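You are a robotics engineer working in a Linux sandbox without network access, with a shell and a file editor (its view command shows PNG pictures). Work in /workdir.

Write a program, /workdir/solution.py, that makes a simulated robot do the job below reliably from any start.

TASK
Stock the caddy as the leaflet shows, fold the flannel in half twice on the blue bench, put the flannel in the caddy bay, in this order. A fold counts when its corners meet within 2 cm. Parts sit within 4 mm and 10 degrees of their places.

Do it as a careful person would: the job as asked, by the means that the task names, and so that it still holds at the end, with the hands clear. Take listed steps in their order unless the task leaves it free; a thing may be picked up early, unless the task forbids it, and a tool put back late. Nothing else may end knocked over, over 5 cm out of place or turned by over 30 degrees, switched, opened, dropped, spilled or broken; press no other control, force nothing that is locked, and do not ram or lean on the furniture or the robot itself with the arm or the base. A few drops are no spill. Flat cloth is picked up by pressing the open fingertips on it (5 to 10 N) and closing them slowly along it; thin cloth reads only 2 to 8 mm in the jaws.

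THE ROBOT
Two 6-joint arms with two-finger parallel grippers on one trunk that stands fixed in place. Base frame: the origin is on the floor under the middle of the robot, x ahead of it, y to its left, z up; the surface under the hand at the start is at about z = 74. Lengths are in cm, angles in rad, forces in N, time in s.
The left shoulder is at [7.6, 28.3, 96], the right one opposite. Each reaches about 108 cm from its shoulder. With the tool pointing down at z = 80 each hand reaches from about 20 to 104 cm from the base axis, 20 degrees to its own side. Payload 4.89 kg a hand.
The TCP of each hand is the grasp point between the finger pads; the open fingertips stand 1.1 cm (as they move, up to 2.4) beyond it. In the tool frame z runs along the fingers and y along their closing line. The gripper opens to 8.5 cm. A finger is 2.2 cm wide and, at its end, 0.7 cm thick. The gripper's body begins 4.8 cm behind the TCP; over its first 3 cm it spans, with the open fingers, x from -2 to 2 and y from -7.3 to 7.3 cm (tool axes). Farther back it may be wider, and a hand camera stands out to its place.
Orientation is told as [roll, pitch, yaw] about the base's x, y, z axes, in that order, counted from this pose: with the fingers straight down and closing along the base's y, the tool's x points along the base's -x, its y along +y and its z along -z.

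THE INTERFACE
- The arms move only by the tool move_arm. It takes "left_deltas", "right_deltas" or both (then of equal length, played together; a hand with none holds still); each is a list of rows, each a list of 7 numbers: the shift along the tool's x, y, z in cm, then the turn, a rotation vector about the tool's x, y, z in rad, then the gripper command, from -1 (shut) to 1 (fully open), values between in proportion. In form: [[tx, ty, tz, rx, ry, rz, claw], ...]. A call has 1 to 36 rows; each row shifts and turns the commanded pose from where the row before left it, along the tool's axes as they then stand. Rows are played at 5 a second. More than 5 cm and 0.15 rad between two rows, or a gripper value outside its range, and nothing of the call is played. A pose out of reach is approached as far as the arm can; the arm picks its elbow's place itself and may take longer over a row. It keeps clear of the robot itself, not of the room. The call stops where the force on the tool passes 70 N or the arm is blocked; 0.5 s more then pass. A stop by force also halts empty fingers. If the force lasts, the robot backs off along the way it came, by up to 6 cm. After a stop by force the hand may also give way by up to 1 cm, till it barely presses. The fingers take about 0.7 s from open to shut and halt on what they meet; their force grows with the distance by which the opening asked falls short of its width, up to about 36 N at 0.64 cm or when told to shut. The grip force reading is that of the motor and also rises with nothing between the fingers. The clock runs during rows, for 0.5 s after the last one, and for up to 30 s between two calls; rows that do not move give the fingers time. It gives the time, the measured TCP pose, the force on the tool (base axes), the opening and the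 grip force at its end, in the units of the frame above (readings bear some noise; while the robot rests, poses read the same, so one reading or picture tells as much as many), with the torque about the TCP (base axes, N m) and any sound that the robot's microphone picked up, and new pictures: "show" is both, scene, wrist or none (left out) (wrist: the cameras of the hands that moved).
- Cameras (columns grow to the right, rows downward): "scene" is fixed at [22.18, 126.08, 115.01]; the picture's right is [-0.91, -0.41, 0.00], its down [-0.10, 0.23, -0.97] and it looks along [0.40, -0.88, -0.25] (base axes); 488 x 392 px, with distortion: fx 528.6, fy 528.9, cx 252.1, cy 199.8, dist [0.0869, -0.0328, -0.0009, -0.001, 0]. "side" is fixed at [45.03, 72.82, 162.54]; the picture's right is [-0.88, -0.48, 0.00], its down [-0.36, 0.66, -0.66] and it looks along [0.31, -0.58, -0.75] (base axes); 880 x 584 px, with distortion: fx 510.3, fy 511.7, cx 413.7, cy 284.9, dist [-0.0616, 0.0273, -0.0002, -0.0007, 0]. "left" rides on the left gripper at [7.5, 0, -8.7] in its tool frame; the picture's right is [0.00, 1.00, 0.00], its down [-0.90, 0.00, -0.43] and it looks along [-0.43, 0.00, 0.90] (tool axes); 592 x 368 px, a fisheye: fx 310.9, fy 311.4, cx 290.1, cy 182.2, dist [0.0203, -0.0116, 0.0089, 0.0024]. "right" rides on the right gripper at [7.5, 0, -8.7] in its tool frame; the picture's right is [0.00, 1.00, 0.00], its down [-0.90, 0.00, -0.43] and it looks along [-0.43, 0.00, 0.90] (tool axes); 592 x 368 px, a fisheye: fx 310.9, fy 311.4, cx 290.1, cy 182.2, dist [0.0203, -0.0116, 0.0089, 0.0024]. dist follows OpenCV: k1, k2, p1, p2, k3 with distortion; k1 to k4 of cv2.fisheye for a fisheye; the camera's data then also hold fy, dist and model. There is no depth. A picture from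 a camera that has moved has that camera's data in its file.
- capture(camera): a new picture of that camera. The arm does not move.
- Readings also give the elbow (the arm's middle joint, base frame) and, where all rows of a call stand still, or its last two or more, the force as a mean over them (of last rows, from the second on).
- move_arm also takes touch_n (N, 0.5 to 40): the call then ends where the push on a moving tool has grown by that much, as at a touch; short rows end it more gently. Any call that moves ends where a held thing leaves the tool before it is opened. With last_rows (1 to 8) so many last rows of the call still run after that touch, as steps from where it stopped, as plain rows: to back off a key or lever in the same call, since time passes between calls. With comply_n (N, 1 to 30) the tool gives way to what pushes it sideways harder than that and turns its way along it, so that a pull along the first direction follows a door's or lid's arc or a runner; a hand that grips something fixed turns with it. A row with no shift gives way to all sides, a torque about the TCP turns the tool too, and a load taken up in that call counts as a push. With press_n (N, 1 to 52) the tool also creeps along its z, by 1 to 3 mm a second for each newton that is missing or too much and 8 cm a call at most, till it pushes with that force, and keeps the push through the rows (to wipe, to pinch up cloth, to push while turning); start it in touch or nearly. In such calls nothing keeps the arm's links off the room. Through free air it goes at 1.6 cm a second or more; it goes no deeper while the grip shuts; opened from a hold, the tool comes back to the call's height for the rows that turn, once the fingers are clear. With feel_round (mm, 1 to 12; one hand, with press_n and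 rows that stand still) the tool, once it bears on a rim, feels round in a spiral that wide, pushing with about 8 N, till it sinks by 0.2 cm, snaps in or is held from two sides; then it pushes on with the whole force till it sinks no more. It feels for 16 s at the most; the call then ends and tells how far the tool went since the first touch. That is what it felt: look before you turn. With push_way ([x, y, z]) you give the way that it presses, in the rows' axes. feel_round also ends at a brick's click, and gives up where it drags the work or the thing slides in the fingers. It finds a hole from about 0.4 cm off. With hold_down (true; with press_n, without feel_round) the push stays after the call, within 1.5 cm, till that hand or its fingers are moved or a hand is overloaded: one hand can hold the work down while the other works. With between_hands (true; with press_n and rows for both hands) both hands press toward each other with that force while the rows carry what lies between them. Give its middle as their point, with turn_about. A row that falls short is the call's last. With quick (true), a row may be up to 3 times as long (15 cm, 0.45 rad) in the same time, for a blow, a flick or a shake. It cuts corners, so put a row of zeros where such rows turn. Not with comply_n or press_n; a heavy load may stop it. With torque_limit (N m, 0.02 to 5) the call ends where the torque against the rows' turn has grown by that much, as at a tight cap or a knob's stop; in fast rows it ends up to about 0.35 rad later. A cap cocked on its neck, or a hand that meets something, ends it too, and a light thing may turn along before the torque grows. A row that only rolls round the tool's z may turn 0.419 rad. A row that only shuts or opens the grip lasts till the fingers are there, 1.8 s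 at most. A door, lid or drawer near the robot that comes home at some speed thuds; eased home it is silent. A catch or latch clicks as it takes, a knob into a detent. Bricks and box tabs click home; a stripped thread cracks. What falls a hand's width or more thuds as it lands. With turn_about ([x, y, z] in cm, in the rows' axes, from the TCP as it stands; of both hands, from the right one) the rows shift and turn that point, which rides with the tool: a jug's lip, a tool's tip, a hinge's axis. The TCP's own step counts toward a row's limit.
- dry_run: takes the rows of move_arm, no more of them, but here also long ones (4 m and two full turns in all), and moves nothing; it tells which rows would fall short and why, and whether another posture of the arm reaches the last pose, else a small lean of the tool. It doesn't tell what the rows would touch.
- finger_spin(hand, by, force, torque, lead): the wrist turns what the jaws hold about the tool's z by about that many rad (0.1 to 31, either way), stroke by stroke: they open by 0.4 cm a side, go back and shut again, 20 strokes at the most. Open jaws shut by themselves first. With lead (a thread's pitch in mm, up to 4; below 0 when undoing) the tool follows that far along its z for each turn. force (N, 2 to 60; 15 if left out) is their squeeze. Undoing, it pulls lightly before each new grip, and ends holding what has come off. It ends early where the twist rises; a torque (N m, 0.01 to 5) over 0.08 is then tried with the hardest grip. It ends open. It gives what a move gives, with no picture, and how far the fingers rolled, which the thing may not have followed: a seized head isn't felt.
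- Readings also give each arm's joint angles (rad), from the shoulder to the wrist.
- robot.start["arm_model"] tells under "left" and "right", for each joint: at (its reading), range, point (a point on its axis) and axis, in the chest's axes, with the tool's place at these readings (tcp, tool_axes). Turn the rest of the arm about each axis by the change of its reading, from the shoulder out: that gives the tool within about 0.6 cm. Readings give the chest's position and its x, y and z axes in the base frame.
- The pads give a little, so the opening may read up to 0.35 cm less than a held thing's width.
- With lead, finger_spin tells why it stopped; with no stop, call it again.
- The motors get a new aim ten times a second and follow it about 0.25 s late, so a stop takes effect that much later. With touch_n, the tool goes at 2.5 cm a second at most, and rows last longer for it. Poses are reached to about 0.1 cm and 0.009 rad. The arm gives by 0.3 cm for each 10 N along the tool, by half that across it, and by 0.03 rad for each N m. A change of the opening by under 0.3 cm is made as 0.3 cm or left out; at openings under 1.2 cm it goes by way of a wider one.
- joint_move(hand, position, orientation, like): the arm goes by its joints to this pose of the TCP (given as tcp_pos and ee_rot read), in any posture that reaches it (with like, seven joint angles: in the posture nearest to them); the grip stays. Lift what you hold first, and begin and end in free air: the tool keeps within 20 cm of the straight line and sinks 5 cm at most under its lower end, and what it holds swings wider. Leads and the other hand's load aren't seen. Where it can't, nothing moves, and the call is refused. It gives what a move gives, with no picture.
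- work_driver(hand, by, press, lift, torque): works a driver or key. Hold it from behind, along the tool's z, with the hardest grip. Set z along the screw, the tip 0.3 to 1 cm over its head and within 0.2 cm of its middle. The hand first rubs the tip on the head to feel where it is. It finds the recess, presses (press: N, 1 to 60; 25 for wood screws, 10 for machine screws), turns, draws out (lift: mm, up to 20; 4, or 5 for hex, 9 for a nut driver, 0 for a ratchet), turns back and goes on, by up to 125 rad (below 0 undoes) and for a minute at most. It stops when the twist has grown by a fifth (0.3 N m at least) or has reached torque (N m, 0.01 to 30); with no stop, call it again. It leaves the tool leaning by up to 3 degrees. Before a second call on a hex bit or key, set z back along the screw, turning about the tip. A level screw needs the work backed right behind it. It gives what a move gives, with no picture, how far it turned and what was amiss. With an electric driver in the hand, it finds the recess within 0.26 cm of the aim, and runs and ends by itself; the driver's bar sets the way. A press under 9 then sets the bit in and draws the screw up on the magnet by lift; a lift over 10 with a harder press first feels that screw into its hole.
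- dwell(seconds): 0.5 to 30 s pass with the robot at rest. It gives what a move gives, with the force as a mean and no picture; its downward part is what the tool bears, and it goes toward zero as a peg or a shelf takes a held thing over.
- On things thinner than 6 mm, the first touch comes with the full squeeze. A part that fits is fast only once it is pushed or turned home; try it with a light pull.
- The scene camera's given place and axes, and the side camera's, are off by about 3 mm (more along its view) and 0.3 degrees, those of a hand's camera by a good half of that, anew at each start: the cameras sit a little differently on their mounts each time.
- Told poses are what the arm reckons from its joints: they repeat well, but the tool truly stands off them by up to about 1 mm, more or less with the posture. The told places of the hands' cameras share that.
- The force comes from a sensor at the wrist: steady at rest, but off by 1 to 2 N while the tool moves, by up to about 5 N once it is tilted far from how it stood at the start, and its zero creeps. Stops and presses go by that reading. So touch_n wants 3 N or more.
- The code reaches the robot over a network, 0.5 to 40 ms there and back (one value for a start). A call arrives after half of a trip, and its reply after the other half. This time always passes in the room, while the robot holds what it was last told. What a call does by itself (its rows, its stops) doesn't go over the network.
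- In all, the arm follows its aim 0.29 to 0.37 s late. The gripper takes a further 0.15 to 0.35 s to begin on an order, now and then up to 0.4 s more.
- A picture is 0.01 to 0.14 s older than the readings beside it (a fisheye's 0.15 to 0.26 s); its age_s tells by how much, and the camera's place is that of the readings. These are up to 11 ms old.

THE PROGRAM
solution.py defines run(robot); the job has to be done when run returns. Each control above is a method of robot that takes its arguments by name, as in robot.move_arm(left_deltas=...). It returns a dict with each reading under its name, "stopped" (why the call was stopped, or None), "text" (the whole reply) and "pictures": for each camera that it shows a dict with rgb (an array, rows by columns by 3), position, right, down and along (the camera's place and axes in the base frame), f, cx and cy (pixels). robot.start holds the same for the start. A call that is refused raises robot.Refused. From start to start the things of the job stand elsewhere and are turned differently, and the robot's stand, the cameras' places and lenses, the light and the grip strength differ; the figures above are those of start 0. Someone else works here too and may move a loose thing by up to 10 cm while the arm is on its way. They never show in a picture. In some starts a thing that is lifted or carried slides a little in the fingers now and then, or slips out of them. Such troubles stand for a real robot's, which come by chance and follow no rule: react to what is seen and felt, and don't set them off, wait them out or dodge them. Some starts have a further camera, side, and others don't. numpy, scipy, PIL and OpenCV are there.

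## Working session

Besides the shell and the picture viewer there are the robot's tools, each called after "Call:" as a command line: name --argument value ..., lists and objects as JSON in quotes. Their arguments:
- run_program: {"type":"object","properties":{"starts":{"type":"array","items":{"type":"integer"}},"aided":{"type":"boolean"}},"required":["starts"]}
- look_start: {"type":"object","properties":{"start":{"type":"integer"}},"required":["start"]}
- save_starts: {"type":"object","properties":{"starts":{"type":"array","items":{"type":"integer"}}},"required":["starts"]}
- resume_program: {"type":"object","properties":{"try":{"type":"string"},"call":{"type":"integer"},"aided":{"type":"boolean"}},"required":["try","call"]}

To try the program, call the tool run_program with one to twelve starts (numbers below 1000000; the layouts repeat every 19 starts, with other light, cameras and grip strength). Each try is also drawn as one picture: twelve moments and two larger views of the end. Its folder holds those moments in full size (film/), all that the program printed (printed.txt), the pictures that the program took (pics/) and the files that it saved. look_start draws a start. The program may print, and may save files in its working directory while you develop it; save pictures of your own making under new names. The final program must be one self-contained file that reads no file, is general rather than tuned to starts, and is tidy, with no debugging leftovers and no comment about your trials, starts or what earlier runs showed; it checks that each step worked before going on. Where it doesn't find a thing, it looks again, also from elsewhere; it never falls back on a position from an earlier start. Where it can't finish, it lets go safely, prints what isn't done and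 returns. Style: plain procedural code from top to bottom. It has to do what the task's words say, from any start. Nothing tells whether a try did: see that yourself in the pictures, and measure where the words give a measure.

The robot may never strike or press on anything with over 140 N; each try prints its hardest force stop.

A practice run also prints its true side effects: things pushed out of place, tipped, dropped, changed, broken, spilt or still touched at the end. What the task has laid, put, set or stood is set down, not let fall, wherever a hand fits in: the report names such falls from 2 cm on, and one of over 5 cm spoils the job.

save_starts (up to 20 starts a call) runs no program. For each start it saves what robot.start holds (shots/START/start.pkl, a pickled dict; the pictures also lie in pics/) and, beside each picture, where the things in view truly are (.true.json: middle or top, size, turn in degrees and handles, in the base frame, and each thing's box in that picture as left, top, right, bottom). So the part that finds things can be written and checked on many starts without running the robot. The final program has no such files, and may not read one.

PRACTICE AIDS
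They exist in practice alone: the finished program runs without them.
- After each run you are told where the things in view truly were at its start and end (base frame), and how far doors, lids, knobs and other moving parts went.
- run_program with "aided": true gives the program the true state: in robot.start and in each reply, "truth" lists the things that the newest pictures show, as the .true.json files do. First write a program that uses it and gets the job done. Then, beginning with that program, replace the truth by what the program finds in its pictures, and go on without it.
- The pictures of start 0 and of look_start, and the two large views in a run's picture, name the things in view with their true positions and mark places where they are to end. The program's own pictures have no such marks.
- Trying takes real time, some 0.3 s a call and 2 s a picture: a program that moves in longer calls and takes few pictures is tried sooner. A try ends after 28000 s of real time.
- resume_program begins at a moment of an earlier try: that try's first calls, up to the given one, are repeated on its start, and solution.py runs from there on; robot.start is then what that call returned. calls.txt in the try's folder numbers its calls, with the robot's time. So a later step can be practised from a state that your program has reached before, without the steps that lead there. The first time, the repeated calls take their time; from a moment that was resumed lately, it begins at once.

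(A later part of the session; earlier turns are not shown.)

```bash
cd /workdir && cat src/a_core.py src/e_flannel.py
```

```text
"""Stock the shoe-shine caddy, spread and fold the flannel, and lay it in the caddy's bay.

Lengths are in cm, angles in rad, all in the base frame. Everything is found with the hand cameras.
"""
import itertools
import math
import time, pickle  #DEV

import cv2
import numpy as np
from scipy import ndimage
from scipy.optimize import least_squares
from scipy.spatial.transform import Rotation

BENCH_Z = 74.0
UP = np.array([0.0, 0.0, 1.0])
DOWN = np.diag([-1.0, 1.0, -1.0])
HANDS = ("left", "right")
OTHER = {"left": "right", "right": "left"}
SIDE = {"left": 1.0, "right": -1.0}
CAMERA_AT = np.array([7.5, 0.0, -8.7])
OPEN = 8.5

state = {}
np.set_printoptions(precision=2, suppress=True, linewidth=200)  #DEV
def log(*a):  #DEV
    if 'logf' in state: print(f"[{state['reply']['time']:.0f}|{state['calls']}|{time.time()-state['t0']:.0f}]", *a, file=state['logf'], flush=True)  #DEV
def ft(tag, snap=False):  #DEV
    if snap:  #DEV
        r = state["robot"].capture(camera="scene"); state["calls"] += 1  #DEV
        if r.get("truth"): state["T"].update({t["name"]: t for t in r["truth"]})  #DEV
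    f = state["T"].get("flannel")  #DEV
    if f and "own_corners" in f: c = np.array(f["own_corners"]); log("FT", tag, c.tolist(), "open", f["lies_open"], "top", f["top_z"], "sides", np.linalg.norm(c - np.roll(c, 1, 0), axis=1).round(1), np.linalg.norm(c[:2] - c[2:], axis=1).round(1)); return c  #DEV


def rel(tag, hands):  #DEV
    c = ft(tag, True)  #DEV
    if c is not None: [log("REL", tag, h, tip_of(h), opening(h)) for h in hands]  #DEV
def keep(tag):  #DEV
    pickle.dump({k: v for k, v in state.items() if k not in ("robot", "logf", "reply", "pose", "t0")}, open(f"s{state['calls']:04d}.pkl", "wb")); log("KEEP", tag, state["calls"])  #DEV
def restore(robot, path):  #DEV
    begin(robot); state.update(pickle.load(open("/workdir/runs/" + path, "rb"))); note(robot.start); state["calls"] -= 1  #DEV
class Trouble(Exception):
    """A step did not work out."""


# ---------------------------------------------------------------- geometry

def unit(v):
    return np.asarray(v, float) / (np.linalg.norm(v) + 1e-12)


def heading(angle):
    return np.array([math.cos(angle), math.sin(angle)])


def bearing(v):
    return math.atan2(v[1], v[0])


def across(v):
    return np.array([-v[1], v[0]])


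def wrap(angle, period=2 * math.pi):
    return (angle + period / 2) % period - period / 2


def at_height(xy, z):
    return np.array([xy[0], xy[1], z], float)


def spin(rotvec):
    return cv2.Rodrigues(np.asarray(rotvec, float))[0]


def angle_between(a, b):
    return Rotation.from_matrix(a.T @ b).magnitude()


def tool_axes(yaw=0.0, lean=(0.0, 0.0)):
    """Fingers down, turned by yaw, then their tips swung toward `lean` by its length."""
    return spin([lean[1], -lean[0], 0.0]) @ spin(yaw * UP) @ DOWN


def yaw_and_lean(axes):
    lean = unit(axes[:2, 2]) * math.acos(np.clip(-axes[2, 2], -1, 1))
    return bearing((spin([-lean[1], lean[0], 0.0]) @ axes @ DOWN)[:, 0]), lean


def tip_length(width):
    """How far the fingertips stand beyond the TCP at this opening."""
    return math.sqrt(5.73 ** 2 - (width / 2 - 0.54) ** 2) - 3.27


def shoulder(hand):
    return np.array([6.0, 42.0 * SIDE[hand], 96.0])


def arm_plane(hand, position, axes):
    """The wrist's place as seen from the shoulder, and the bearing of the upright plane in which the arm swings."""
    wrist = position - 24.2 * axes[:, 2] - shoulder(hand)
    return wrist, bearing(wrist) + SIDE[hand] * math.asin(13.4 / max(np.hypot(*wrist[:2]), 30.0))


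def spare_reach(hand, position, axes):
    """Length left in the arm at this pose; negative where the pose cannot be taken."""
    wrist, plane = arm_plane(hand, position, axes)
    normal = at_height(across(heading(plane)), 0)
    link = np.cross(axes[:, 2], normal)
    if np.hypot(*wrist[:2]) < 30 or np.linalg.norm(link) < 0.35 or abs(yaw_and_lean(axes)[0] - plane) > 2.8:
        return -1.0
    return 81.7 - np.linalg.norm(wrist - (wrist @ normal) * normal - 10.0 * unit(link))


def arm_balls(hand, position, axes):
    """Rows of (x, y, z, radius) that cover the end of the forearm, the wrist, the gripper and, in the last six, the fingers."""
    wrist, plane = arm_plane(hand, position, axes)
    normal = at_height(across(heading(plane)), 0)
    link = unit(np.cross(axes[:, 2], normal))
    knee = wrist - 10.0 * link
    forearm = knee + SIDE[hand] * 13.4 * normal
    rods = [(wrist, knee - 4.0 * link, 4.5), (knee, forearm, 5.0), (forearm, 0.7 * forearm + 5.0 * UP, 4.5)]
    rods = [(start + shoulder(hand), end + shoulder(hand), radius) for start, end, radius in rods]
    rods += [(position + axes @ start, position + axes @ end, radius) for start, end, radius in (
        ((0, -5.0, -4.5), (0, 5.0, -4.5), 2.3), ((0, 0, -8), (0, 0, -28), 4.2), ((4, 0, -12), CAMERA_AT, 2.5),
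        ((-4.5, 0, -10.5), (-4.5, 0, -13), 2.2), ((0, -2.5, 0), (0, 2.5, 0), 2.0))]
    return np.vstack([np.c_[np.linspace(start, end, 6), np.full(6, radius)] for start, end, radius in rods])


def gap_between(first, second):
    """The least distance between two sets of balls."""
    return (np.linalg.norm(first[:, None, :3] - second[:, :3], axis=-1) - first[:, None, 3] - second[:, 3]).min()


def outward(hand, xy):
    return unit(np.asarray(xy)[:2] - shoulder(hand)[:2])


# ---------------------------------------------------------------- moving the arms

def note(reply):
    state["reply"] = reply
    state["calls"] += 1  #DEV
    if reply.get("truth"): state["T"].update({t["name"]: t for t in reply["truth"]})  #DEV
    for hand in HANDS:
        axes = Rotation.from_euler("xyz", reply[hand + "_ee_rot"]).as_matrix() @ DOWN
        state["pose"][hand] = (np.array(reply[hand + "_tcp_pos"], float), axes)
    return reply


def begin(robot):
    state.update(robot=robot, pose={}, mount={hand: np.zeros(6) for hand in HANDS})
    state.update(calls=-1, T={}, t0=time.time(), logf=open("log.txt", "w"), shots=0)  #DEV
    note(robot.start)
    state["asked"] = {hand: min(opening(hand), OPEN) for hand in HANDS}


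def place_of(hand):
    return state["pose"][hand][0]


def axes_of(hand):
    return state["pose"][hand][1]


def yaw_of(hand):
    return yaw_and_lean(axes_of(hand))[0]


def opening(hand):
    return state["reply"][hand + "_width"]


def play(tracks, **options):
    """Plays lists of (position, axes, opening), one entry a row. Tells whether nothing stopped them."""
    count = max(len(track) for track in tracks.values())
    tracks = {hand: track + track[-1:] * (count - len(track)) for hand, track in tracks.items()}
    before = dict(state["pose"])
    for first in range(0, count, 36):
        deltas = {}
        for hand, track in tracks.items():
            rows = []
            for position, axes, width in track[first:first + 36]:
                last_position, last_axes = before[hand]
                turn = Rotation.from_matrix(last_axes.T @ axes).as_rotvec()
                row = [*last_axes.T @ (position - last_position), *turn, np.clip(2 * width / OPEN - 1, -1, 1)]
                rows.append([float(value) for value in row])
                before[hand] = (position, axes)
                state["asked"][hand] = width
            deltas[hand + "_deltas"] = rows
        reply = note(state["robot"].move_arm(**deltas, show="none", **options))
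        for h in tracks: log("   mv", h, place_of(h), "err", place_of(h) - before[h][0], f"{angle_between(axes_of(h), before[h][1]):.3f}", "ypl", np.r_[yaw_and_lean(axes_of(h))], "F", reply[h + "_contact_force"], "M", np.round(100 * axes_of(h).T @ reply[h + "_moment"], 1), "w", opening(h), reply[h + "_grip_force"], (reply["stopped"] or "")[:110], options or "", [v for k, v in reply.items() if "sound" in k or "heard" in k] or "")  #DEV
        if not reply["stopped"] and max(np.linalg.norm(place_of(hand) - before[hand][0]) for hand in tracks) > 1.5: log("TEXT", reply["text"][:600].replace("\n", " "))  #DEV
        if reply["stopped"] or max(np.linalg.norm(place_of(hand) - before[hand][0]) for hand in tracks) > 2.0:
            return False
    return True


def travel(ways, step=4.0, rest=0, **options):
    """Takes the hands together through lists of (position, axes, opening); None keeps a value."""
    now = {hand: (*state["pose"][hand], state["asked"][hand]) for hand in ways}
    tracks = {hand: [] for hand in ways}
    for index in range(max(len(way) for way in ways.values())):
        goals, count = {}, 1
        for hand, way in ways.items():
            wish = (*way[min(index, len(way) - 1)], None, None, None)
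            goals[hand] = [old if new is None else new for old, new in zip(now[hand], wish)]
            turn = np.r_[yaw_and_lean(goals[hand][1])] - np.r_[yaw_and_lean(now[hand][1])]
            count = max(count, math.ceil(np.linalg.norm(goals[hand][0] - now[hand][0]) / step),
                        math.ceil((abs(turn[0]) + np.linalg.norm(turn[1:])) / 0.14))
        for hand in ways:
            start, end = (np.r_[(pose[0], *yaw_and_lean(pose[1]))] for pose in (now[hand], goals[hand]))
            for mix in np.linspace(start, end, count + 1)[1:]:
                tracks[hand].append((mix[:3], tool_axes(mix[3], mix[4:]), goals[hand][2]))
        now = goals
    return play({hand: track + track[-1:] * rest for hand, track in tracks.items()}, **options)


def move(hand, position=None, axes=None, width=None, **options):
    return travel({hand: [(position, axes, width)]}, **options)


def settle(hand, position, axes):
    """Trims away what is left of the pose error."""
    for _ in range(4):
        tip_error = place_of(hand) - position + 5 * (axes_of(hand) - axes)[:, 2]
        if np.linalg.norm(tip_error) < 0.04 and angle_between(axes_of(hand), axes) < 0.006:
            break
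        move(hand, position, axes, rest=1)


def route(hand, position, axes, height, width=None):
    """Way points that go up to `height`, across and down again."""
    start = place_of(hand)
    way = [(at_height(start, height),)] if start[2] < height - 0.5 else []
    way.append((at_height(position, max(height, position[2])), axes, width))
    return way + ([(position,)] if position[2] < height else [])


def park(*hands):
    rests = {hand: np.array([46.0, 50.0 * SIDE[hand], 104.0]) for hand in hands}
    ways = {hand: route(hand, rest, tool_axes(), BENCH_Z + 14) for hand, rest in rests.items() if np.linalg.norm(place_of(hand) - rest) > 1}
    if ways:
        travel(ways, step=4.8)


# ---------------------------------------------------------------- pictures

def mounted(view, mount):
    """The camera's place and axes, corrected for how it sits on the hand."""
    position, axes = view["told"]
    return {**view, "position": position + axes @ mount[:3], "axes": axes @ spin(mount[3:])}


def project(view, points):
    local = (np.asarray(points, float) - view["position"]) @ view["axes"]
    radius = np.hypot(local[..., 0], local[..., 1]) + 1e-9
    angle = np.arctan2(radius, local[..., 2])
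    bent = angle * np.polyval([*view["dist"][::-1], 1.0], angle ** 2)
    return view["centre"] + view["focal"] * local[..., :2] * (bent / radius)[..., None]


def rays(view, pixels):
    flat = (np.asarray(pixels, float) - view["centre"]) / view["focal"]
    bent = np.linalg.norm(flat, axis=-1) + 1e-9
    angle = bent
    for _ in range(5):
        angle = bent / np.polyval([*view["dist"][::-1], 1.0], angle ** 2)
    local = np.concatenate([flat * (np.sin(angle) / bent)[..., None], np.cos(angle)[..., None]], -1)
    return local @ view["axes"].T


def on_level(view, pixels, z):
    ray = rays(view, pixels)
    return view["position"] + ray * ((z - view["position"][2]) / np.minimum(ray[..., 2], -1e-3))[..., None]


def sample(image, pixels, outside=0.0):
    return ndimage.map_coordinates(np.asarray(image, np.float32), [pixels[..., 1], pixels[..., 0]], order=1, cval=outside)


def box_points(xs, ys, zs):
    return np.array([[x, y, z] for x in xs for y in ys for z in zs], float)


def hull_mask(view, clouds, margin=0):
    mask = np.zeros(view["rgb"].shape[:2], np.uint8)
    for cloud in clouds:
        cv2.fillConvexPoly(mask, cv2.convexHull(np.round(project(view, cloud)).astype(np.int32)), 1)
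    return cv2.dilate(mask, disc(margin)) > 0


def disc(radius):
    return cv2.getStructuringElement(cv2.MORPH_ELLIPSE, (2 * int(radius) + 1,) * 2)


def finger_clouds(position, axes, width):
    """Convex point sets that cover the fingers and their links."""
    half, tip, clouds = width / 2, tip_length(width), []
    for side in (-1, 1):
        end = box_points((-1.1, 1.1), (side * half, side * (half + 0.75)), (tip,))
        root = box_points((-1.1, 1.1), (side * half, side * (half + 1.3)), (tip - 3.8,))
        knuckle = box_points((-1.9, 1.9), (side * (half + 0.1), side * (half + 3.3)), (tip - 3.9,))
        base = box_points((-2.0, 2.0), (side * 0.5, side * 7.0), (-4.8, -7.0))
        clouds += [np.vstack([end, root]), np.vstack([knuckle, base])]
    return [position + cloud @ axes.T for cloud in clouds]


def make_view(picture, hand, pose, width):
    """A picture with its camera, and with its colours taken relative to the bench's blue."""
    axes = np.array([picture["right"], picture["down"], picture["along"]], float).T
    view = mounted({"rgb": np.asarray(picture["rgb"]), "told": (np.array(picture["position"], float), axes),
                    "centre": np.array([picture["cx"], picture["cy"]]), "dist": list(picture["dist"]),
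                    "focal": np.array([picture["f"], picture["fy"]]), "pose": pose}, state["mount"][hand])
    colour = cv2.GaussianBlur(view["rgb"].astype(np.float32), (0, 0), 0.8) + 1
    blue = (colour[..., 2] > 1.3 * colour[..., 0]) & (colour[..., 2] > 1.1 * colour[..., 1]) & (colour[..., 2] > 40)
    if blue.mean() > 0.04 or ("blue", hand) not in state:
        state["blue", hand] = np.median(colour[blue], 0) if blue.any() else np.array([70.0, 87.0, 107.0])
    colour /= state["blue", hand]
    logs = np.log(colour)
    view.update(colour=colour, red=logs[..., 0] - logs[..., 1], blue=logs[..., 2] - logs[..., 1], light=logs[..., 1])
    view["seen"] = ~hull_mask(view, finger_clouds(*pose, width), 7)
    view["bench"] = (np.abs(view["red"] - view["blue"]) < 0.2) & (np.abs(view["blue"]) < 0.14) & view["seen"]
    return view


def look(hand):
    reply = state["robot"].capture(camera=hand)
    picture = reply["pictures"][hand]
    state["calls"] += 1; state["shots"] += 1  #DEV
    if reply.get("truth"): state["T"].update({t["name"]: t for t in reply["truth"]})  #DEV
    pickle.dump((picture, hand, state["pose"][hand], opening(hand), state["mount"][hand], reply.get("truth")), open(f"v{state['calls']:04d}.pkl", "wb"))  #DEV
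    log("   look", hand)  #DEV
    return make_view(picture, hand, state["pose"][hand], opening(hand))


def camera_pose(camera, yaw=0.0, lean=(0.0, 0.0)):
    axes = tool_axes(yaw, lean)
    return np.asarray(camera, float) - axes @ CAMERA_AT, axes


# ---------------------------------------------------------------- maps of the bench

CELL = 0.25
MAP_ORIGIN = np.array([40.0, -80.0])
MAP_XY = MAP_ORIGIN + CELL * np.stack(np.mgrid[:380, :640], -1)


def to_map(view, image, z=BENCH_Z):
    points = np.concatenate([MAP_XY, np.full(MAP_XY.shape[:2] + (1,), z)], -1)
    return sample(image, project(view, points))


def map_value(grid, xy, outside=0.0):
    return sample(grid, ((np.asarray(xy)[..., :2] - MAP_ORIGIN) / CELL)[..., ::-1], outside)


def largest(mask):
    labels, count = ndimage.label(mask)
    return labels == 1 + np.argmax(np.bincount(labels.ravel())[1:]) if count else np.zeros_like(mask, bool)


def filled_hull(mask):
    hull = np.zeros(mask.shape, np.uint8)
    if mask.any():
        cv2.fillConvexPoly(hull, cv2.convexHull(np.argwhere(mask)[:, ::-1].astype(np.int32)), 1)
    return hull > 0


def bare_bench(views):
    """Map of where some picture shows the bare blue top."""
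    bare = np.any([to_map(view, view["bench"]) > 0.5 for view in views], 0).astype(np.uint8)
    return cv2.morphologyEx(cv2.morphologyEx(bare, cv2.MORPH_CLOSE, disc(1)), cv2.MORPH_OPEN, disc(2)) > 0


def depth_inside(mask):
    return ndimage.distance_transform_edt(mask) * CELL


def note_things(free):
    """Keeps maps of how far each place is from what takes up the bench's top, and from its edge."""
    taken = cv2.morphologyEx((state["top"] & ~free).astype(np.uint8), cv2.MORPH_OPEN, disc(5)) > 0
    taken |= caddy_map(0.0)
    state["room"] = depth_inside(~taken) - depth_inside(taken)
    state["inside"] = depth_inside(state["top"]) - depth_inside(~state["top"])


def overlap(balls, height):
    """How deep these balls reach into the bench, or into things of this height on it."""
    low = balls[:, 2] - balls[:, 3] - BENCH_Z
    things = np.minimum(balls[:, 3] - map_value(state["room"], balls, 9.0), height - low)
    bench = np.minimum(balls[:, 3] + map_value(state["inside"], balls, -9.0), -low)
    return max(things.max(), bench.max(), 0.0)




# ---------------------------------------------------------------- seeing the flannel

SHORT_SIDE, LONG_SIDE = 29.4, 33.0
STRIDE = 0.1
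INSET = 4.0


def flannel_mask(view):
    """The flannel's pixels. Its sheen is as pale as the caddy's wood, so before the caddy only full orange counts."""
    warm = view["colour"][..., 0] - view["colour"][..., 2]
    level = np.maximum(cv2.dilate(warm, disc(4)), 0.5 * np.exp(view["light"]))
    solid = (warm > 0.45 * level) | (view["red"] - view["blue"] > 0.9)
    orange = cv2.morphologyEx(coloured(view, "flannel").astype(np.uint8), cv2.MORPH_OPEN, disc(2)) > 0
    caddy = hull_mask(view, caddy_clouds(), 4)
    pale = cv2.morphologyEx(((view["red"] > 0.4) & (view["blue"] < -0.25) & ~caddy).astype(np.uint8), cv2.MORPH_OPEN, disc(2))
    labels, count = ndimage.label(solid & (cv2.dilate(pale | orange, disc(5)) > 0) & view["seen"])
    votes = np.bincount(labels[orange & (view["red"] > 0.62)], minlength=count + 1) * (np.arange(count + 1) > 0)
    return ndimage.binary_fill_holes(labels == votes.argmax()) & (votes.max() > 60)


def flannel_outline(views):
    """Evenly spaced points round the flannel, anticlockwise, and whether bare bench is seen beside each."""
    masks = [flannel_mask(view) for view in views]
    spots = np.vstack([on_level(view, np.argwhere(mask)[::9, ::-1], BENCH_Z) for view, mask in zip(views, masks)])
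    if len(spots) < 30:
        raise Trouble("the flannel is not in sight")
    origin = np.median(spots, 0) - [35.0, 35.0, -0.1]
    cells = origin + STRIDE * np.stack([*np.mgrid[:700, :700], np.zeros((700, 700))], -1)
    cloth, bare = False, False
    for view, mask in zip(views, masks):
        pixels = project(view, cells)
        share = sample(cv2.GaussianBlur(mask.astype(np.float32), (0, 0), 0.7), pixels)
        blue = cv2.dilate(((view["red"] - view["blue"] < 0.25) & (view["light"] > -0.9) & view["seen"]).astype(np.uint8), disc(3))
        clear = cv2.erode(view["seen"].astype(np.uint8), disc(4), borderValue=0)
        cloth, bare = cloth | (share > 0.5), bare | ((share <= 0.5) & (sample(blue & clear, pixels) > 0.5))
    sheet = largest((cv2.morphologyEx(cloth.astype(np.uint8), cv2.MORPH_CLOSE, disc(10)) > 0) & ~bare).astype(np.uint8)
    if sheet.sum() * STRIDE ** 2 < 10:
        raise Trouble("the flannel is not in sight")
    border = max(cv2.findContours(sheet, cv2.RETR_EXTERNAL, cv2.CHAIN_APPROX_NONE)[0], key=len)[:, 0]
    if cv2.contourArea(border, True) > 0:
        border = border[::-1]
    real = sample(cv2.dilate(bare.astype(np.uint8), disc(2)), border)
    points = origin[:2] + STRIDE * ndimage.gaussian_filter1d(border[:, ::-1].astype(float), 1.5, axis=0, mode="wrap")
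    run = np.r_[0, np.cumsum(np.linalg.norm(np.diff(points, axis=0), axis=1))]
    even = np.arange(0, run[-1], STRIDE)
    return np.stack([np.interp(even, run, axis) for axis in points.T], 1), np.interp(even, run, real) > 0.99


def fit_line(points):
    """A point on the line, its direction from the first point to the last, and the scatter about it."""
    middle = points.mean(0)
    _, sizes, directions = np.linalg.svd(points - middle, full_matrices=False)
    return middle, directions[0] * np.sign(directions[0] @ (points[-1] - points[0])), sizes[1] / math.sqrt(len(points))


def straight_run(points, real, index, way, skip):
    """The line that the outline follows from `skip` points past the index on, and for how long."""
    cells = (index + way * np.arange(skip, 300)) % len(points)
    line, length = fit_line(points[cells[:20]]), 20
    for end in range(25, len(cells), 5):
        longer = fit_line(points[cells[:end]])
        stray = abs((points[cells[end]] - longer[0]) @ across(longer[1]))
        if longer[2] > 0.06 + 0.0012 * end or stray > 0.25 + 0.003 * end or not real[cells[end]]:
            break
        line, length = longer if end <= 70 else line, end
    return (*line, (skip + length) * STRIDE, real[cells[:20]].mean())


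def corner_at(points, real, index, skip):
    """The corner that two straight runs make round this point, or None."""
    first, out, rough, length, seen = straight_run(points, real, index, 1, skip)
    second, home, other_rough, other_length, other_seen = straight_run(points, real, index, -1, skip)
    angle = wrap(bearing(home) - bearing(out))
    if not 0.6 < angle < 2.3 or min(seen, other_seen) < 0.7 or not real[index]:
        return None
    apex = first + out * np.linalg.solve(np.array([out, -home]).T, second - first)[0]
    inward = unit(out + home)
    blunt = ((points[(index + np.arange(-20, 21)) % len(points)] - apex) @ inward).min()
    score = (0.1 * min(length, 8) + 0.1 * min(other_length, 8) - 2.0 * abs(angle - math.pi / 2)
             - 0.6 * abs(blunt - 0.25) - 3.0 * (rough + other_rough) - 0.01 * (skip - 8))
    return {"apex": apex, "tip": apex + (blunt - 0.2) * inward, "inward": inward, "arms": (out, home),
            "lengths": (length, other_length), "angle": angle, "blunt": blunt, "score": score}


def find_corners(points, real):
    """Places where the outline looks like a corner of the sheet, the likeliest first."""
    back, ahead = points - np.roll(points, 25, 0), np.roll(points, -25, 0) - points
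    turn = wrap(np.arctan2(ahead[:, 1], ahead[:, 0]) - np.arctan2(back[:, 1], back[:, 0]))
    corners = []
    for index in np.nonzero((turn == ndimage.maximum_filter1d(turn, 41, mode="wrap")) & (turn > 0.7))[0]:
        fits = [corner for corner in (corner_at(points, real, index, skip) for skip in (8, 22)) if corner]
        corners += sorted(fits, key=lambda corner: -corner["score"])[:1]
    return sorted(corners, key=lambda corner: -corner["score"])


def inward_ways(points):
    """The way into the cloth at each point of the outline."""
    along = np.roll(points, -10, 0) - np.roll(points, 10, 0)
    return along[:, ::-1] * [-1, 1] / (np.linalg.norm(along, axis=1, keepdims=True) + 1e-9)


def find_edges(points, real):
    """Edges of the sheet that the outline follows from a corner on.

    Each has a spot (xy, way inward) beside the corner and one as far along as it shows, and how far these are from the corners.
    """
    inward = inward_ways(points)
    corners = [corner for corner in find_corners(points, real) if corner["score"] > -0.4 and abs(corner["angle"] - math.pi / 2) < 0.4]
    edges = []
    for corner, index in ((corner, index) for corner in corners for index in (0, 1)):
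        arm = corner["arms"][index]
        normal = across(arm) * (1 - 2 * index)
        run, off = (points - corner["apex"]) @ arm, (points - corner["apex"]) @ normal
        follows = real & (np.abs(off) < 0.7 + 0.08 * run) & (inward @ normal > 0.85) & (run < LONG_SIDE + 1)
        steady = ndimage.uniform_filter1d(follows.astype(float), 25, mode="wrap") > 0.9
        if not (steady & (np.abs(run - INSET) < 1.0)).any():
            continue
        covered = np.histogram(run[follows], np.arange(0.0, LONG_SIDE + 2))[0] > 4
        shown = max((np.arange(1, len(covered) + 1) * covered)[np.cumsum(covered) > 0.75 * np.arange(len(covered))], default=0)
        gaps = [(other, other["apex"] - corner["apex"]) for other in corners]
        ends = [other for other, gap in gaps if SHORT_SIDE - 2.5 < np.linalg.norm(gap) < min(LONG_SIDE + 1, shown + INSET)
                and min(unit(gap) @ arm, -unit(gap) @ other["arms"][1 - index]) > 0.97]
        aims = [corner["apex"] + INSET * arm, corner["apex"] + min(shown - 1.3, max(SHORT_SIDE - INSET, shown - INSET + 0.5)) * arm]
        if ends:
            aims[1] = ends[0]["apex"] + INSET * ends[0]["arms"][1 - index]
        picks = [np.argmin(np.linalg.norm(points - aim, axis=1) + 100 * ~steady) for aim in aims]
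        insets = [np.linalg.norm(points[pick] - end["apex"]) for pick, end in zip(picks, [corner] + ends)]
        whole = len(insets) == 2 and max(insets) < INSET + 1.5
        edges.append({"spots": [(points[pick], unit(inward[pick] + normal)) for pick in picks], "insets": insets, "whole": whole,
                      "span": np.linalg.norm(points[picks[0]] - points[picks[1]]),
                      "score": min(end["score"] for end in [corner] + (ends[:1] if whole else []))})
    return edges


def note_room(views):
    """Maps the things on the bench other than the flannel."""
    cloth = np.any([to_map(view, flannel_mask(view)) > 0.5 for view in views], 0)
    free = bare_bench(views) | (cv2.dilate(cloth.astype(np.uint8), disc(2)) > 0)
    sightings = np.sum([to_map(view, cv2.erode(view["seen"].astype(np.uint8), disc(3), borderValue=0)) > 0.5 for view in views], 0)
    state["free"] = free | (state.get("free", sightings == 0) & (sightings < 2))
    note_things(state["free"])


def watching_pose(hand, xy, distance):
    """A pose that has this place in the middle of the picture's free part."""
    for lean in np.arange(0.0, 1.0, 0.05):
        axes = tool_axes(0.0, lean * outward(hand, xy))
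        position = at_height(xy, BENCH_Z) - distance * axes @ unit([-0.23, 0.0, 1.0]) - axes @ CAMERA_AT
        if spare_reach(hand, position, axes) > 1.5:
            return position, axes
    raise Trouble("a place on the bench is out of reach")


def overview():
    """The flannel's outline as both hands see it from above."""
    for _ in range(3):
        xy = state["flannel"]
        goals = {hand: watching_pose(hand, [xy[0], np.clip(xy[1] + 11 * SIDE[hand], *sorted((-10 * SIDE[hand], 50 * SIDE[hand])))], 45.0)
                 for hand in HANDS}
        travel({hand: [(*goals[hand], OPEN)] for hand in HANDS}, step=4.8, rest=2)
        views = [look(hand) for hand in HANDS]
        try:
            points, real = flannel_outline(views)
        except Trouble:
            views = survey()
            points, real = flannel_outline(views)
        state["flannel"] = (points.min(0) + points.max(0)) / 2
        if np.linalg.norm(state["flannel"] - xy) < 7:
            break
    note_room(views)
    ft("overview")  #DEV
    return points, real
```

```bash
cd /workdir && cat src/f_handle.py src/g_spread.py
```

```text
# ---------------------------------------------------------------- handling the flannel

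TIP = 2.4
NIP = 3.6
LIP = 0.75
LAYER = 0.11
AHEAD = np.array([1.0, 0.0])
LEFT = np.array([0.0, 1.0])


def tip_of(hand):
    return place_of(hand) + TIP * axes_of(hand)[:, 2]


def holds(hand):
    return state["asked"][hand] == 0 and opening(hand) > 0.045


def standing(xy, height, yaw, lean):
    axes = tool_axes(yaw, lean)
    return at_height(xy, BENCH_Z + height) - TIP * axes[:, 2], axes


def tip_pose(hand, xy, height, yaw, tilt):
    """The pose that has the fingertips there, tilted as asked, and leaning outward no more than the arm needs; or None."""
    away = outward(hand, xy)
    plane = bearing(away) + 0.17 * SIDE[hand]
    yaw = min(max(yaw, plane - 2.7, -3.0), plane + 2.7, 3.0)
    for lean in np.arange(0.0, 1.4, 0.03):
        if lean and np.linalg.norm(tilt + lean * away) > max(min(0.62 + 0.03 * height, 1.1), np.linalg.norm(tilt)):
            break
        pose = standing(xy, height, yaw, tilt + lean * away)
        if spare_reach(hand, *pose) > 1.5:
            return pose
    return None


def tip_poses(points, slack=20):
    """Poses for (xy, height, yaw, tilt) of one hand or both.

    Two hands lean apart as far as they must to keep clear. What is out of reach is drawn nearer as a whole, by `slack` at most.
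    """
    middle = np.mean([point[0][:2] for point in points.values()], 0)
    for short in range(slack + 1):
        for apart in np.arange(0.0, 0.65, 0.05):
            poses = {hand: tip_pose(hand, xy[:2] - short * unit(middle), height, yaw, tilt + apart * unit(middle - xy[:2]))
                     for hand, (xy, height, yaw, tilt) in points.items()}
            if not all(poses.values()):
                break
            if len(poses) == 1 or gap_between(*(arm_balls(hand, *pose) for hand, pose in poses.items())) > 1.5:
                if short: log("SHORT", short, points)  #DEV
                return poses
    raise Trouble("the hands cannot reach that far")


def guide(ways, **options):
    """Takes the fingertips through lists of (xy, height over the bench, yaw, tilt)."""
    stages = [tip_poses(dict(zip(ways, points))) for points in zip(*ways.values())]
    return travel({hand: [stage[hand] for stage in stages] for hand in ways}, **options)


def carry(ways, step=2.5, rest=1):
    """Guides the fingertips, and checks that the flannel came along."""
    arrived = guide(ways, step=step, rest=rest)
    if not all(holds(hand) for hand in ways):
        raise Trouble("the flannel slipped out of the fingers")
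    if not arrived:
        raise Trouble("an arm was stopped while it carried the flannel")


def pinch_choices(hand, xy, inward, yaw_wish, turns, slope):
    """(cost, pose) for the ways to stand both fingertips round this place, closing along `inward` but for a turn."""
    choices = []
    for turn in turns:
        for flip in (-math.pi / 2, math.pi / 2):
            yaw = wrap(bearing(inward) + flip + turn)
            for lean in np.arange(-0.56, 0.57, 0.07):
                position, axes = standing(xy, 0.0, yaw, lean * heading(yaw) + slope * inward)
                if abs(yaw) < 2.9 and abs(yaw - yaw_wish) < 3.7 and spare_reach(hand, position + 3 * UP, axes) > 0.7:
                    choices.append((abs(turn) + abs(lean) + 2 * lean ** 2 + 0.1 * abs(yaw - yaw_wish), (position, axes)))
    return sorted(choices, key=lambda choice: choice[0])


def plan_pinch(spots, yaw_wishes, nip=NIP, layers=1, turns=(0.0,)):
    """The cheapest way to pinch the flannel's edge at (xy, way inward) with one hand or both, as (cost, poses).

    One fingertip comes down on the bench just outside the edge, the other on the cloth.
    """
    tips = np.array([xy - LIP * inward for xy, inward in spots.values()])
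    room = np.minimum(map_value(state["room"], tips), 3.0 * map_value(state["inside"], tips))
    crowding = 0.4 * np.maximum(5.0 - room, 0).sum() if room.min() > 1.2 else math.inf
    choices = {hand: pinch_choices(hand, xy + (nip / 2 - LIP) * inward, inward, yaw_wishes[hand], turns, layers * LAYER / nip)[:40]
               for hand, (xy, inward) in spots.items()}
    if len(spots) == 1:
        return next(((cost + crowding, {hand: pose}) for hand in spots for cost, pose in choices[hand]), (math.inf, None))
    left, right = ([(cost, pose, arm_balls(hand, *pose)) for cost, pose in choices[hand]] for hand in HANDS)
    for first, second in sorted(((first, second) for first in left for second in right), key=lambda pair: pair[0][0] + pair[1][0]):
        if gap_between(first[2], second[2]) > 1.5:
            return first[0] + second[0] + crowding, {"left": first[1], "right": second[1]}
    return math.inf, None


def pinch(poses, width, press):
    """Presses the open fingertips on the cloth and closes them slowly. Gives the hands that caught none of it."""
    for hand, (position, axes) in poses.items():
        move(hand, position - 0.6 * UP, axes, step=0.3, touch_n=3.0)
    hs = {h: round(place_of(h)[2] - poses[h][0][2], 2) for h in poses}  #DEV
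    widths = [width, width, *np.arange(width, 0.8, -0.35), 0.0, 0.0]
    play({hand: [(*state["pose"][hand], opened) for opened in widths] for hand in poses}, press_n=press)
    for h in poses: log("PINCH", h, tip_of(h)[:2], width, "h", hs[h], "w", opening(h), state["reply"][h + "_grip_force"], "ypl", np.r_[yaw_and_lean(axes_of(h))])  #DEV
    return [hand for hand in poses if not holds(hand)]


def come_over(poses, width, height):
    """Brings the open hands, each from its own side, to `height` above these poses."""
    aside = 7.0 * (len(poses) - 1) * np.array([0, 1, 0])
    first = tip_poses({hand: (position + TIP * axes[:, 2] + SIDE[hand] * aside, height + 7.0, *yaw_and_lean(axes))
                       for hand, (position, axes) in poses.items()})
    if not travel({hand: [(*first[hand], width), (position + height * UP, axes)] for hand, (position, axes) in poses.items()}, step=3.5, rest=2):
        raise Trouble("an arm was stopped on its way to the flannel")


def edge_shift(hand, xy, inward):
    """Looks how far inward of this place the flannel's edge really is."""
    points, real = flannel_outline([look(hand)])
    depth, aside = (points - xy) @ inward, (points - xy) @ across(inward)
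    near = real & (np.abs(depth) < 2.0) & (np.abs(aside) < 1.2)
    if near.sum() < 8:
        raise Trouble("the flannel is not where it was")
    log("edge shift", hand, depth[near].min().round(2), np.median(depth[near]).round(2))  #DEV
    return np.percentile(depth[near], 20)


def take(spots, poses, nip=NIP, press=7.0):
    """Pinches the flannel's edge with each of these hands, a second time harder where the first catches nothing."""
    if poses is None:
        raise Trouble("the flannel is out of reach")
    state.update({("inward", hand): bearing(inward) for hand, (_, inward) in spots.items()})
    come_over(poses, nip, 6.5)
    poses = {hand: (position + at_height(edge_shift(hand, *spots[hand]) * spots[hand][1], 0.0), axes) for hand, (position, axes) in poses.items()}
    travel({hand: [(position + 2.5 * UP,)] for hand, (position, _) in poses.items()}, step=1.5)
    missed = pinch(poses, nip, press)
    if missed:
        travel({hand: [(place_of(hand) + 1.5 * UP,), (None, None, nip + 1.0)] for hand in missed}, step=1.5, rest=2)
        missed = pinch({hand: poses[hand] for hand in missed}, nip + 1.0, press + 3.0)
    if missed:
        raise Trouble("the fingers did not catch the flannel")


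def release(*hands):
    """Opens the fingers and draws them back off the cloth."""
    travel({hand: [(None, None, 1.4), (place_of(hand) + 0.4 * UP, None, 2.8)] for hand in hands}, rest=3)
    travel({hand: [(place_of(hand) - 3.0 * axes_of(hand)[:, 2] + UP,)] for hand in hands}, step=1.8)
    aside = 6.0 * (len(hands) - 1)
    guide({hand: [(tip_of(hand)[:2] + aside * SIDE[hand] * LEFT, 13.0, yaw_of(hand), 0.0)] for hand in hands}, step=2.5)


def best_place(footprint, sweep, reached):
    """Where a footprint lies clear and on the bench, with a clear sweep, and each hand reaches its point of it; as (score, xy)."""
    places = MAP_XY[::4, ::4].reshape(-1, 2)
    places = places[map_value(state["inside"], places, -9.0) > 0]
    room = map_value(state["room"], places[:, None] + np.vstack([footprint, sweep]), 9.0).min(1)
    inside = map_value(state["inside"], places[:, None] + footprint, -9.0).min(1)
    far = np.max([np.linalg.norm(places + offset - shoulder(hand)[:2], axis=1) for hand, offset in reached], 0)
    score = np.minimum(room, 4.0) + 2 * np.minimum(inside, 2.5) - 0.02 * far - 0.2 * np.maximum(far - 90, 0) - 2 * np.maximum(far - 102, 0)
    log("   place", places[score.argmax()], "room %.1f inside %.1f far %.0f" % (room[score.argmax()], inside[score.argmax()], far[score.argmax()]))  #DEV
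    return score.max(), places[score.argmax()]


def strip(way, runs, half_widths):
    """Points that cover a shape which lies along `way` and has these half widths."""
    return np.array([run * way + side * across(way) for run in np.linspace(runs[0], runs[-1], 2 + int((runs[-1] - runs[0]) / 2))
                     for side in np.linspace(-1, 1, 11) * np.interp(run, runs, half_widths)])


def hold_of(hands, xy, angle):
    """How the hands hold an edge whose middle is at xy and whose cloth lies toward `angle`: (offset aside, yaw against it)."""
    return {hand: ((tip_of(hand)[:2] - xy) @ across(heading(angle)), yaw_of(hand) - angle) for hand in hands}


def held_at(hold, xy, height, angle, tilt):
    """Where the fingertips are with the held edge's middle at xy, the cloth toward `angle` and the tips tilted that way."""
    return {hand: (xy + aside * across(heading(angle)), height, angle + yaw, tilt * heading(angle)) for hand, (aside, yaw) in hold.items()}


def strain(hold, stages):
    """How far the hands must lean from the tilt asked, and how near they come to things, at the worst of these stages."""
    worst = 0.0
    for stage in stages:
        points = held_at(hold, *stage)
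        try:
            poses = tip_poses(points, slack=0)
        except Trouble:
            return math.inf
        for hand, pose in poses.items():
            lean = np.linalg.norm(yaw_and_lean(pose[1])[1] - points[hand][3])
            worst = max(worst, lean / (1.0 + 0.1 * stage[1]) + 0.5 * overlap(arm_balls(hand, *pose), 3.0))
    return worst


def swing(hold, stages, **options):
    """Carries the held edge through stages of (xy of its middle, height, angle of the way into the cloth, tilt)."""
    points = [held_at(hold, *stage) for stage in stages]
    carry({hand: [point[hand] for point in points] for hand in hold}, **options)
    state.update({("inward", hand): stages[-1][2] for hand in hold})


def hang(hold, start, angle, goal, new_angle, height, tilt=0.0):
    """Lifts the held edge until the cloth hangs free, turns it and brings it to `goal`."""
    peeled = start + 0.3 * min(height, 22.0) * heading(angle)
    stages = [(start + 1.5 * heading(angle), 5.0, angle, 0.0), (peeled, min(height, 22.0), angle, 0.0)]
    stages += [(peeled + share * (goal - peeled), height + 2.0, angle + share * (new_angle - angle), share * tilt) for share in (0.25, 0.5, 0.75, 1.0)]
    swing(hold, stages + [(goal, height, new_angle, tilt)], rest=4)
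    ft("hang", True)  #DEV


def drag_down(hold, end, angle, free, floor=0.0, spare=5.0, tilts=(0.0, 0.5)):
    """Lays down the cloth that hangs `free` below the fingertips, so that it trails toward `angle` from `end`."""
    stages = ((0.55 * free + 0.8 * spare, 0.55 * free, 0.33), (0.6 * spare, 2.2, 1.0), (0.0, 1.2, 1.0))
    swing(hold, [(end + run * heading(angle), floor + height, angle, np.interp(share, (0, 1), tilts)) for run, height, share in stages],
          step=0.8 + free / 22)


# ---------------------------------------------------------------- spreading the flannel

def plan_pair(pair, nip=NIP, layers=1, turns=(0.0,)):
    """The cheapest way for both hands to take these two spots and then stand side by side, as (cost, spots, poses)."""
    options = [(math.inf, None, None)]
    for first, second in (pair, pair[::-1]):
        turn = wrap(bearing(first[0] - second[0]) - math.pi / 2)
        if abs(turn) < 1.8:
            spots = {"left": first, "right": second}
            cost, poses = plan_pinch(spots, {hand: turn - SIDE[hand] * math.pi / 2 for hand in HANDS}, nip, layers, turns)
            options.append((cost + 0.3 * abs(turn), spots, poses))
    return min(options, key=lambda option: option[0])


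def pair_hold(inward=None):
    """The middle between the hands, the angle from there into the cloth, and how they hold it.

    Without `inward` the hands hold one edge, and each is to turn its bit of it square to the line between them.
    """
    gap = (tip_of("left") - tip_of("right"))[:2]
    ways = {hand: heading(state["inward", hand]) for hand in HANDS}
    middle = tip_of("right")[:2] + gap / 2
    angle = bearing(across(gap) * np.sign(across(gap) @ (sum(ways.values()) if inward is None else inward)))
    hold = hold_of(HANDS, middle, angle)
    if inward is None:
        hold = {hand: (aside, yaw - wrap(bearing(ways[hand]) - angle)) for hand, (aside, yaw) in hold.items()}
    return middle, angle, hold


def lay_out(inward=None, free=LONG_SIDE - 3.0, width=LONG_SIDE - 2.0):
    """Hangs the flannel from both hands and drags it down onto the bench, flat as far as this hold allows."""
    middle, angle, hold = pair_hold(inward)
    plans = []
    for slant in np.arange(-0.9, 1.0, 0.3):
        way = np.sign(hold["left"][0]) * heading(slant)
        footprint = strip(way, (-2.0, free), (width / 2,) * 2)
        reached = [(hand, run * way + aside * across(way)) for hand, (aside, _) in hold.items() for run in (0.0, free + 6.0)]
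        score, end = best_place(footprint, footprint + 3.0 * way, reached)
        plans.append((score - abs(slant), end, angle + wrap(bearing(way) - angle)))
    _, end, new_angle = max(plans, key=lambda plan: plan[0])
    log("lay", end, round(new_angle, 2), round(_, 1))  #DEV
    state["flannel"] = end + free / 2 * heading(new_angle)
    hang(hold, middle, angle, end + (free + 6.0) * heading(new_angle), new_angle, free + 2.5)
    drag_down(hold, end, new_angle, free)
    release(*HANDS)


def draw_out(hand):
    """Hangs the flannel from one hand and drags it down toward that hand's side. Gives the way that it trails."""
    plans = []
    for slant in (0.7, 1.0, 1.3, 1.6):
        way = -heading(SIDE[hand] * slant)
        footprint = strip(way, (0.0, 24.0, 38.0), (3.0, 9.0, 5.0))
        score, end = best_place(footprint, footprint + 3.0 * way, [(hand, 0.0 * way), (hand, 43.0 * way), (OTHER[hand], 38.0 * way)])
        plans.append((score + slant, end, way))
    _, end, way = max(plans, key=lambda plan: plan[0])
    log("draw", hand, end, way, round(_, 1))  #DEV
    state["flannel"] = end + 19.0 * way
    start, angle = tip_of(hand)[:2], state["inward", hand]
    new_angle = angle + wrap(bearing(way) - angle + yaw_of(hand)) - yaw_of(hand)
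    hold = hold_of([hand], start, angle)
    hang(hold, start, angle, end + 43.0 * way, new_angle, 42.0)
    drag_down(hold, end, new_angle, 38.0, tilts=(0.0, 0.2))
    return way


def plan_single(hands, points, real, aims):
    """The best pinch on the outline near one of the (aim, merit) and clear of all corners, as (spots, poses)."""
    inward, tips = inward_ways(points), [corner["tip"] for corner in find_corners(points, real)] + [np.zeros(2)]
    usable = ndimage.minimum_filter1d(real, 21, mode="wrap") & (np.linalg.norm(points[:, None] - tips, axis=-1).min(1) > INSET)
    worth = np.max([merit - 0.5 * np.linalg.norm(points - aim, axis=1) for aim, merit in aims], 0)
    options = [(-math.inf, None, None)]
    for index in sorted(np.nonzero(usable)[0][::10], key=lambda index: -worth[index]):
        for hand in hands if worth[index] > max(option[0] for option in options) else ():
            spots = {hand: (points[index], inward[index])}
            cost, poses = plan_pinch(spots, {hand: 0.0}, turns=(0.0, -0.3, 0.3, -0.6, 0.6))
            options.append((worth[index] - cost - 0.02 * abs(points[index][1] - 30 * SIDE[hand]), spots, poses))
    return max(options, key=lambda option: option[0])[1:]


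def beside_corners(points, real, near=None):
    """(aim, merit) on the edges that leave the outline's corners, the farther from the tip the better."""
    return [(corner["apex"] + np.clip(length - 2.0, INSET, 8.0) * arm, corner["score"] + 0.15 * min(length, 10.0))
            for corner in find_corners(points, real) if near is None or np.linalg.norm(corner["tip"] - near) < 4.0
            for arm, length in zip(corner["arms"], corner["lengths"])]


def open_out(points, real):
    """Draws the flannel out long, takes its far end with the other hand and lays it down with one fold, so that edges show."""
    spots, poses = plan_single(HANDS, points, real, beside_corners(points, real) + [(points[points[:, 0].argmin()], -2.0)])
    for least in (33.0, 30.0, 25.0):
        if spots is None:
            raise Trouble("no edge of the flannel is in reach")
        hand, = spots
        park(OTHER[hand])
        take(spots, poses)
        way, held = draw_out(hand), tip_of(hand)[:2]
        travel({OTHER[hand]: [(*watching_pose(OTHER[hand], held + 30.0 * way, 32.0), OPEN)]}, step=4.8, rest=2)
        points, real = flannel_outline([look(OTHER[hand])])
        farthest = points[((points - held) @ way).argmax()]
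        spots, poses = plan_single([OTHER[hand]], points, real, beside_corners(points, real, farthest) + [(farthest, -2.0)])
        log("KITE", round(np.linalg.norm(farthest - held), 1), farthest, spots); ft("kite")  #DEV
        if spots and np.linalg.norm(farthest - held) > least and gap_between(
                arm_balls(hand, *state["pose"][hand]), arm_balls(OTHER[hand], *poses[OTHER[hand]])) > 3.0:
            take(spots, poses)
            lay_out(AHEAD if tip_of("left")[0] + tip_of("right")[0] < 120.0 else -AHEAD, 25.0, 32.0)
            return
        release(hand)


def choose_edge(points, real):
    """The edge that is most worth taking with both hands, with its spots and poses, or None."""
    options = []
    for edge in sorted(find_edges(points, real), key=lambda edge: -edge["span"])[:8]:
        if edge["span"] > 10.0:
            cost, spots, poses = plan_pair(edge["spots"], turns=(0.0, -0.35, 0.35))
            log("edge", [spot[0] for spot in edge["spots"]], round(edge["span"], 1), edge["whole"], round(edge["score"], 1), round(cost, 1))  #DEV
            if poses:
                options.append((min(edge["span"], 21.0) + 8.0 * edge["whole"] + 3.0 * edge["score"] - 2.0 * cost, edge, spots, poses))
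    return max(options, key=lambda option: option[0])[1:] if options else None


def lower_flannel():
    """After a mishap: lays down what the hands still hold, and takes them up."""
    holding = [hand for hand in HANDS if holds(hand)]
    empty = [hand for hand in HANDS if hand not in holding]
    if empty:
        travel({hand: [(None, None, max(state["asked"][hand], 3.0))] for hand in empty}, rest=2)
        travel({hand: [(place_of(hand) - 4.0 * axes_of(hand)[:, 2] + 4.0 * UP,)] for hand in empty}, step=2.0)
        park(*empty)
    try:
        if len(holding) == 2:
            lay_out()
        elif holding:
            draw_out(*holding)
            release(*holding)
    except Trouble:
        travel({hand: [(at_height(place_of(hand), BENCH_Z + 6.0),)] for hand in holding}, step=2.0, touch_n=8.0)
        release(*holding)


def find_flannel():
    views = survey()
    note_room(views)
    state["flannel"] = flannel_outline(views)[0].mean(0)
```

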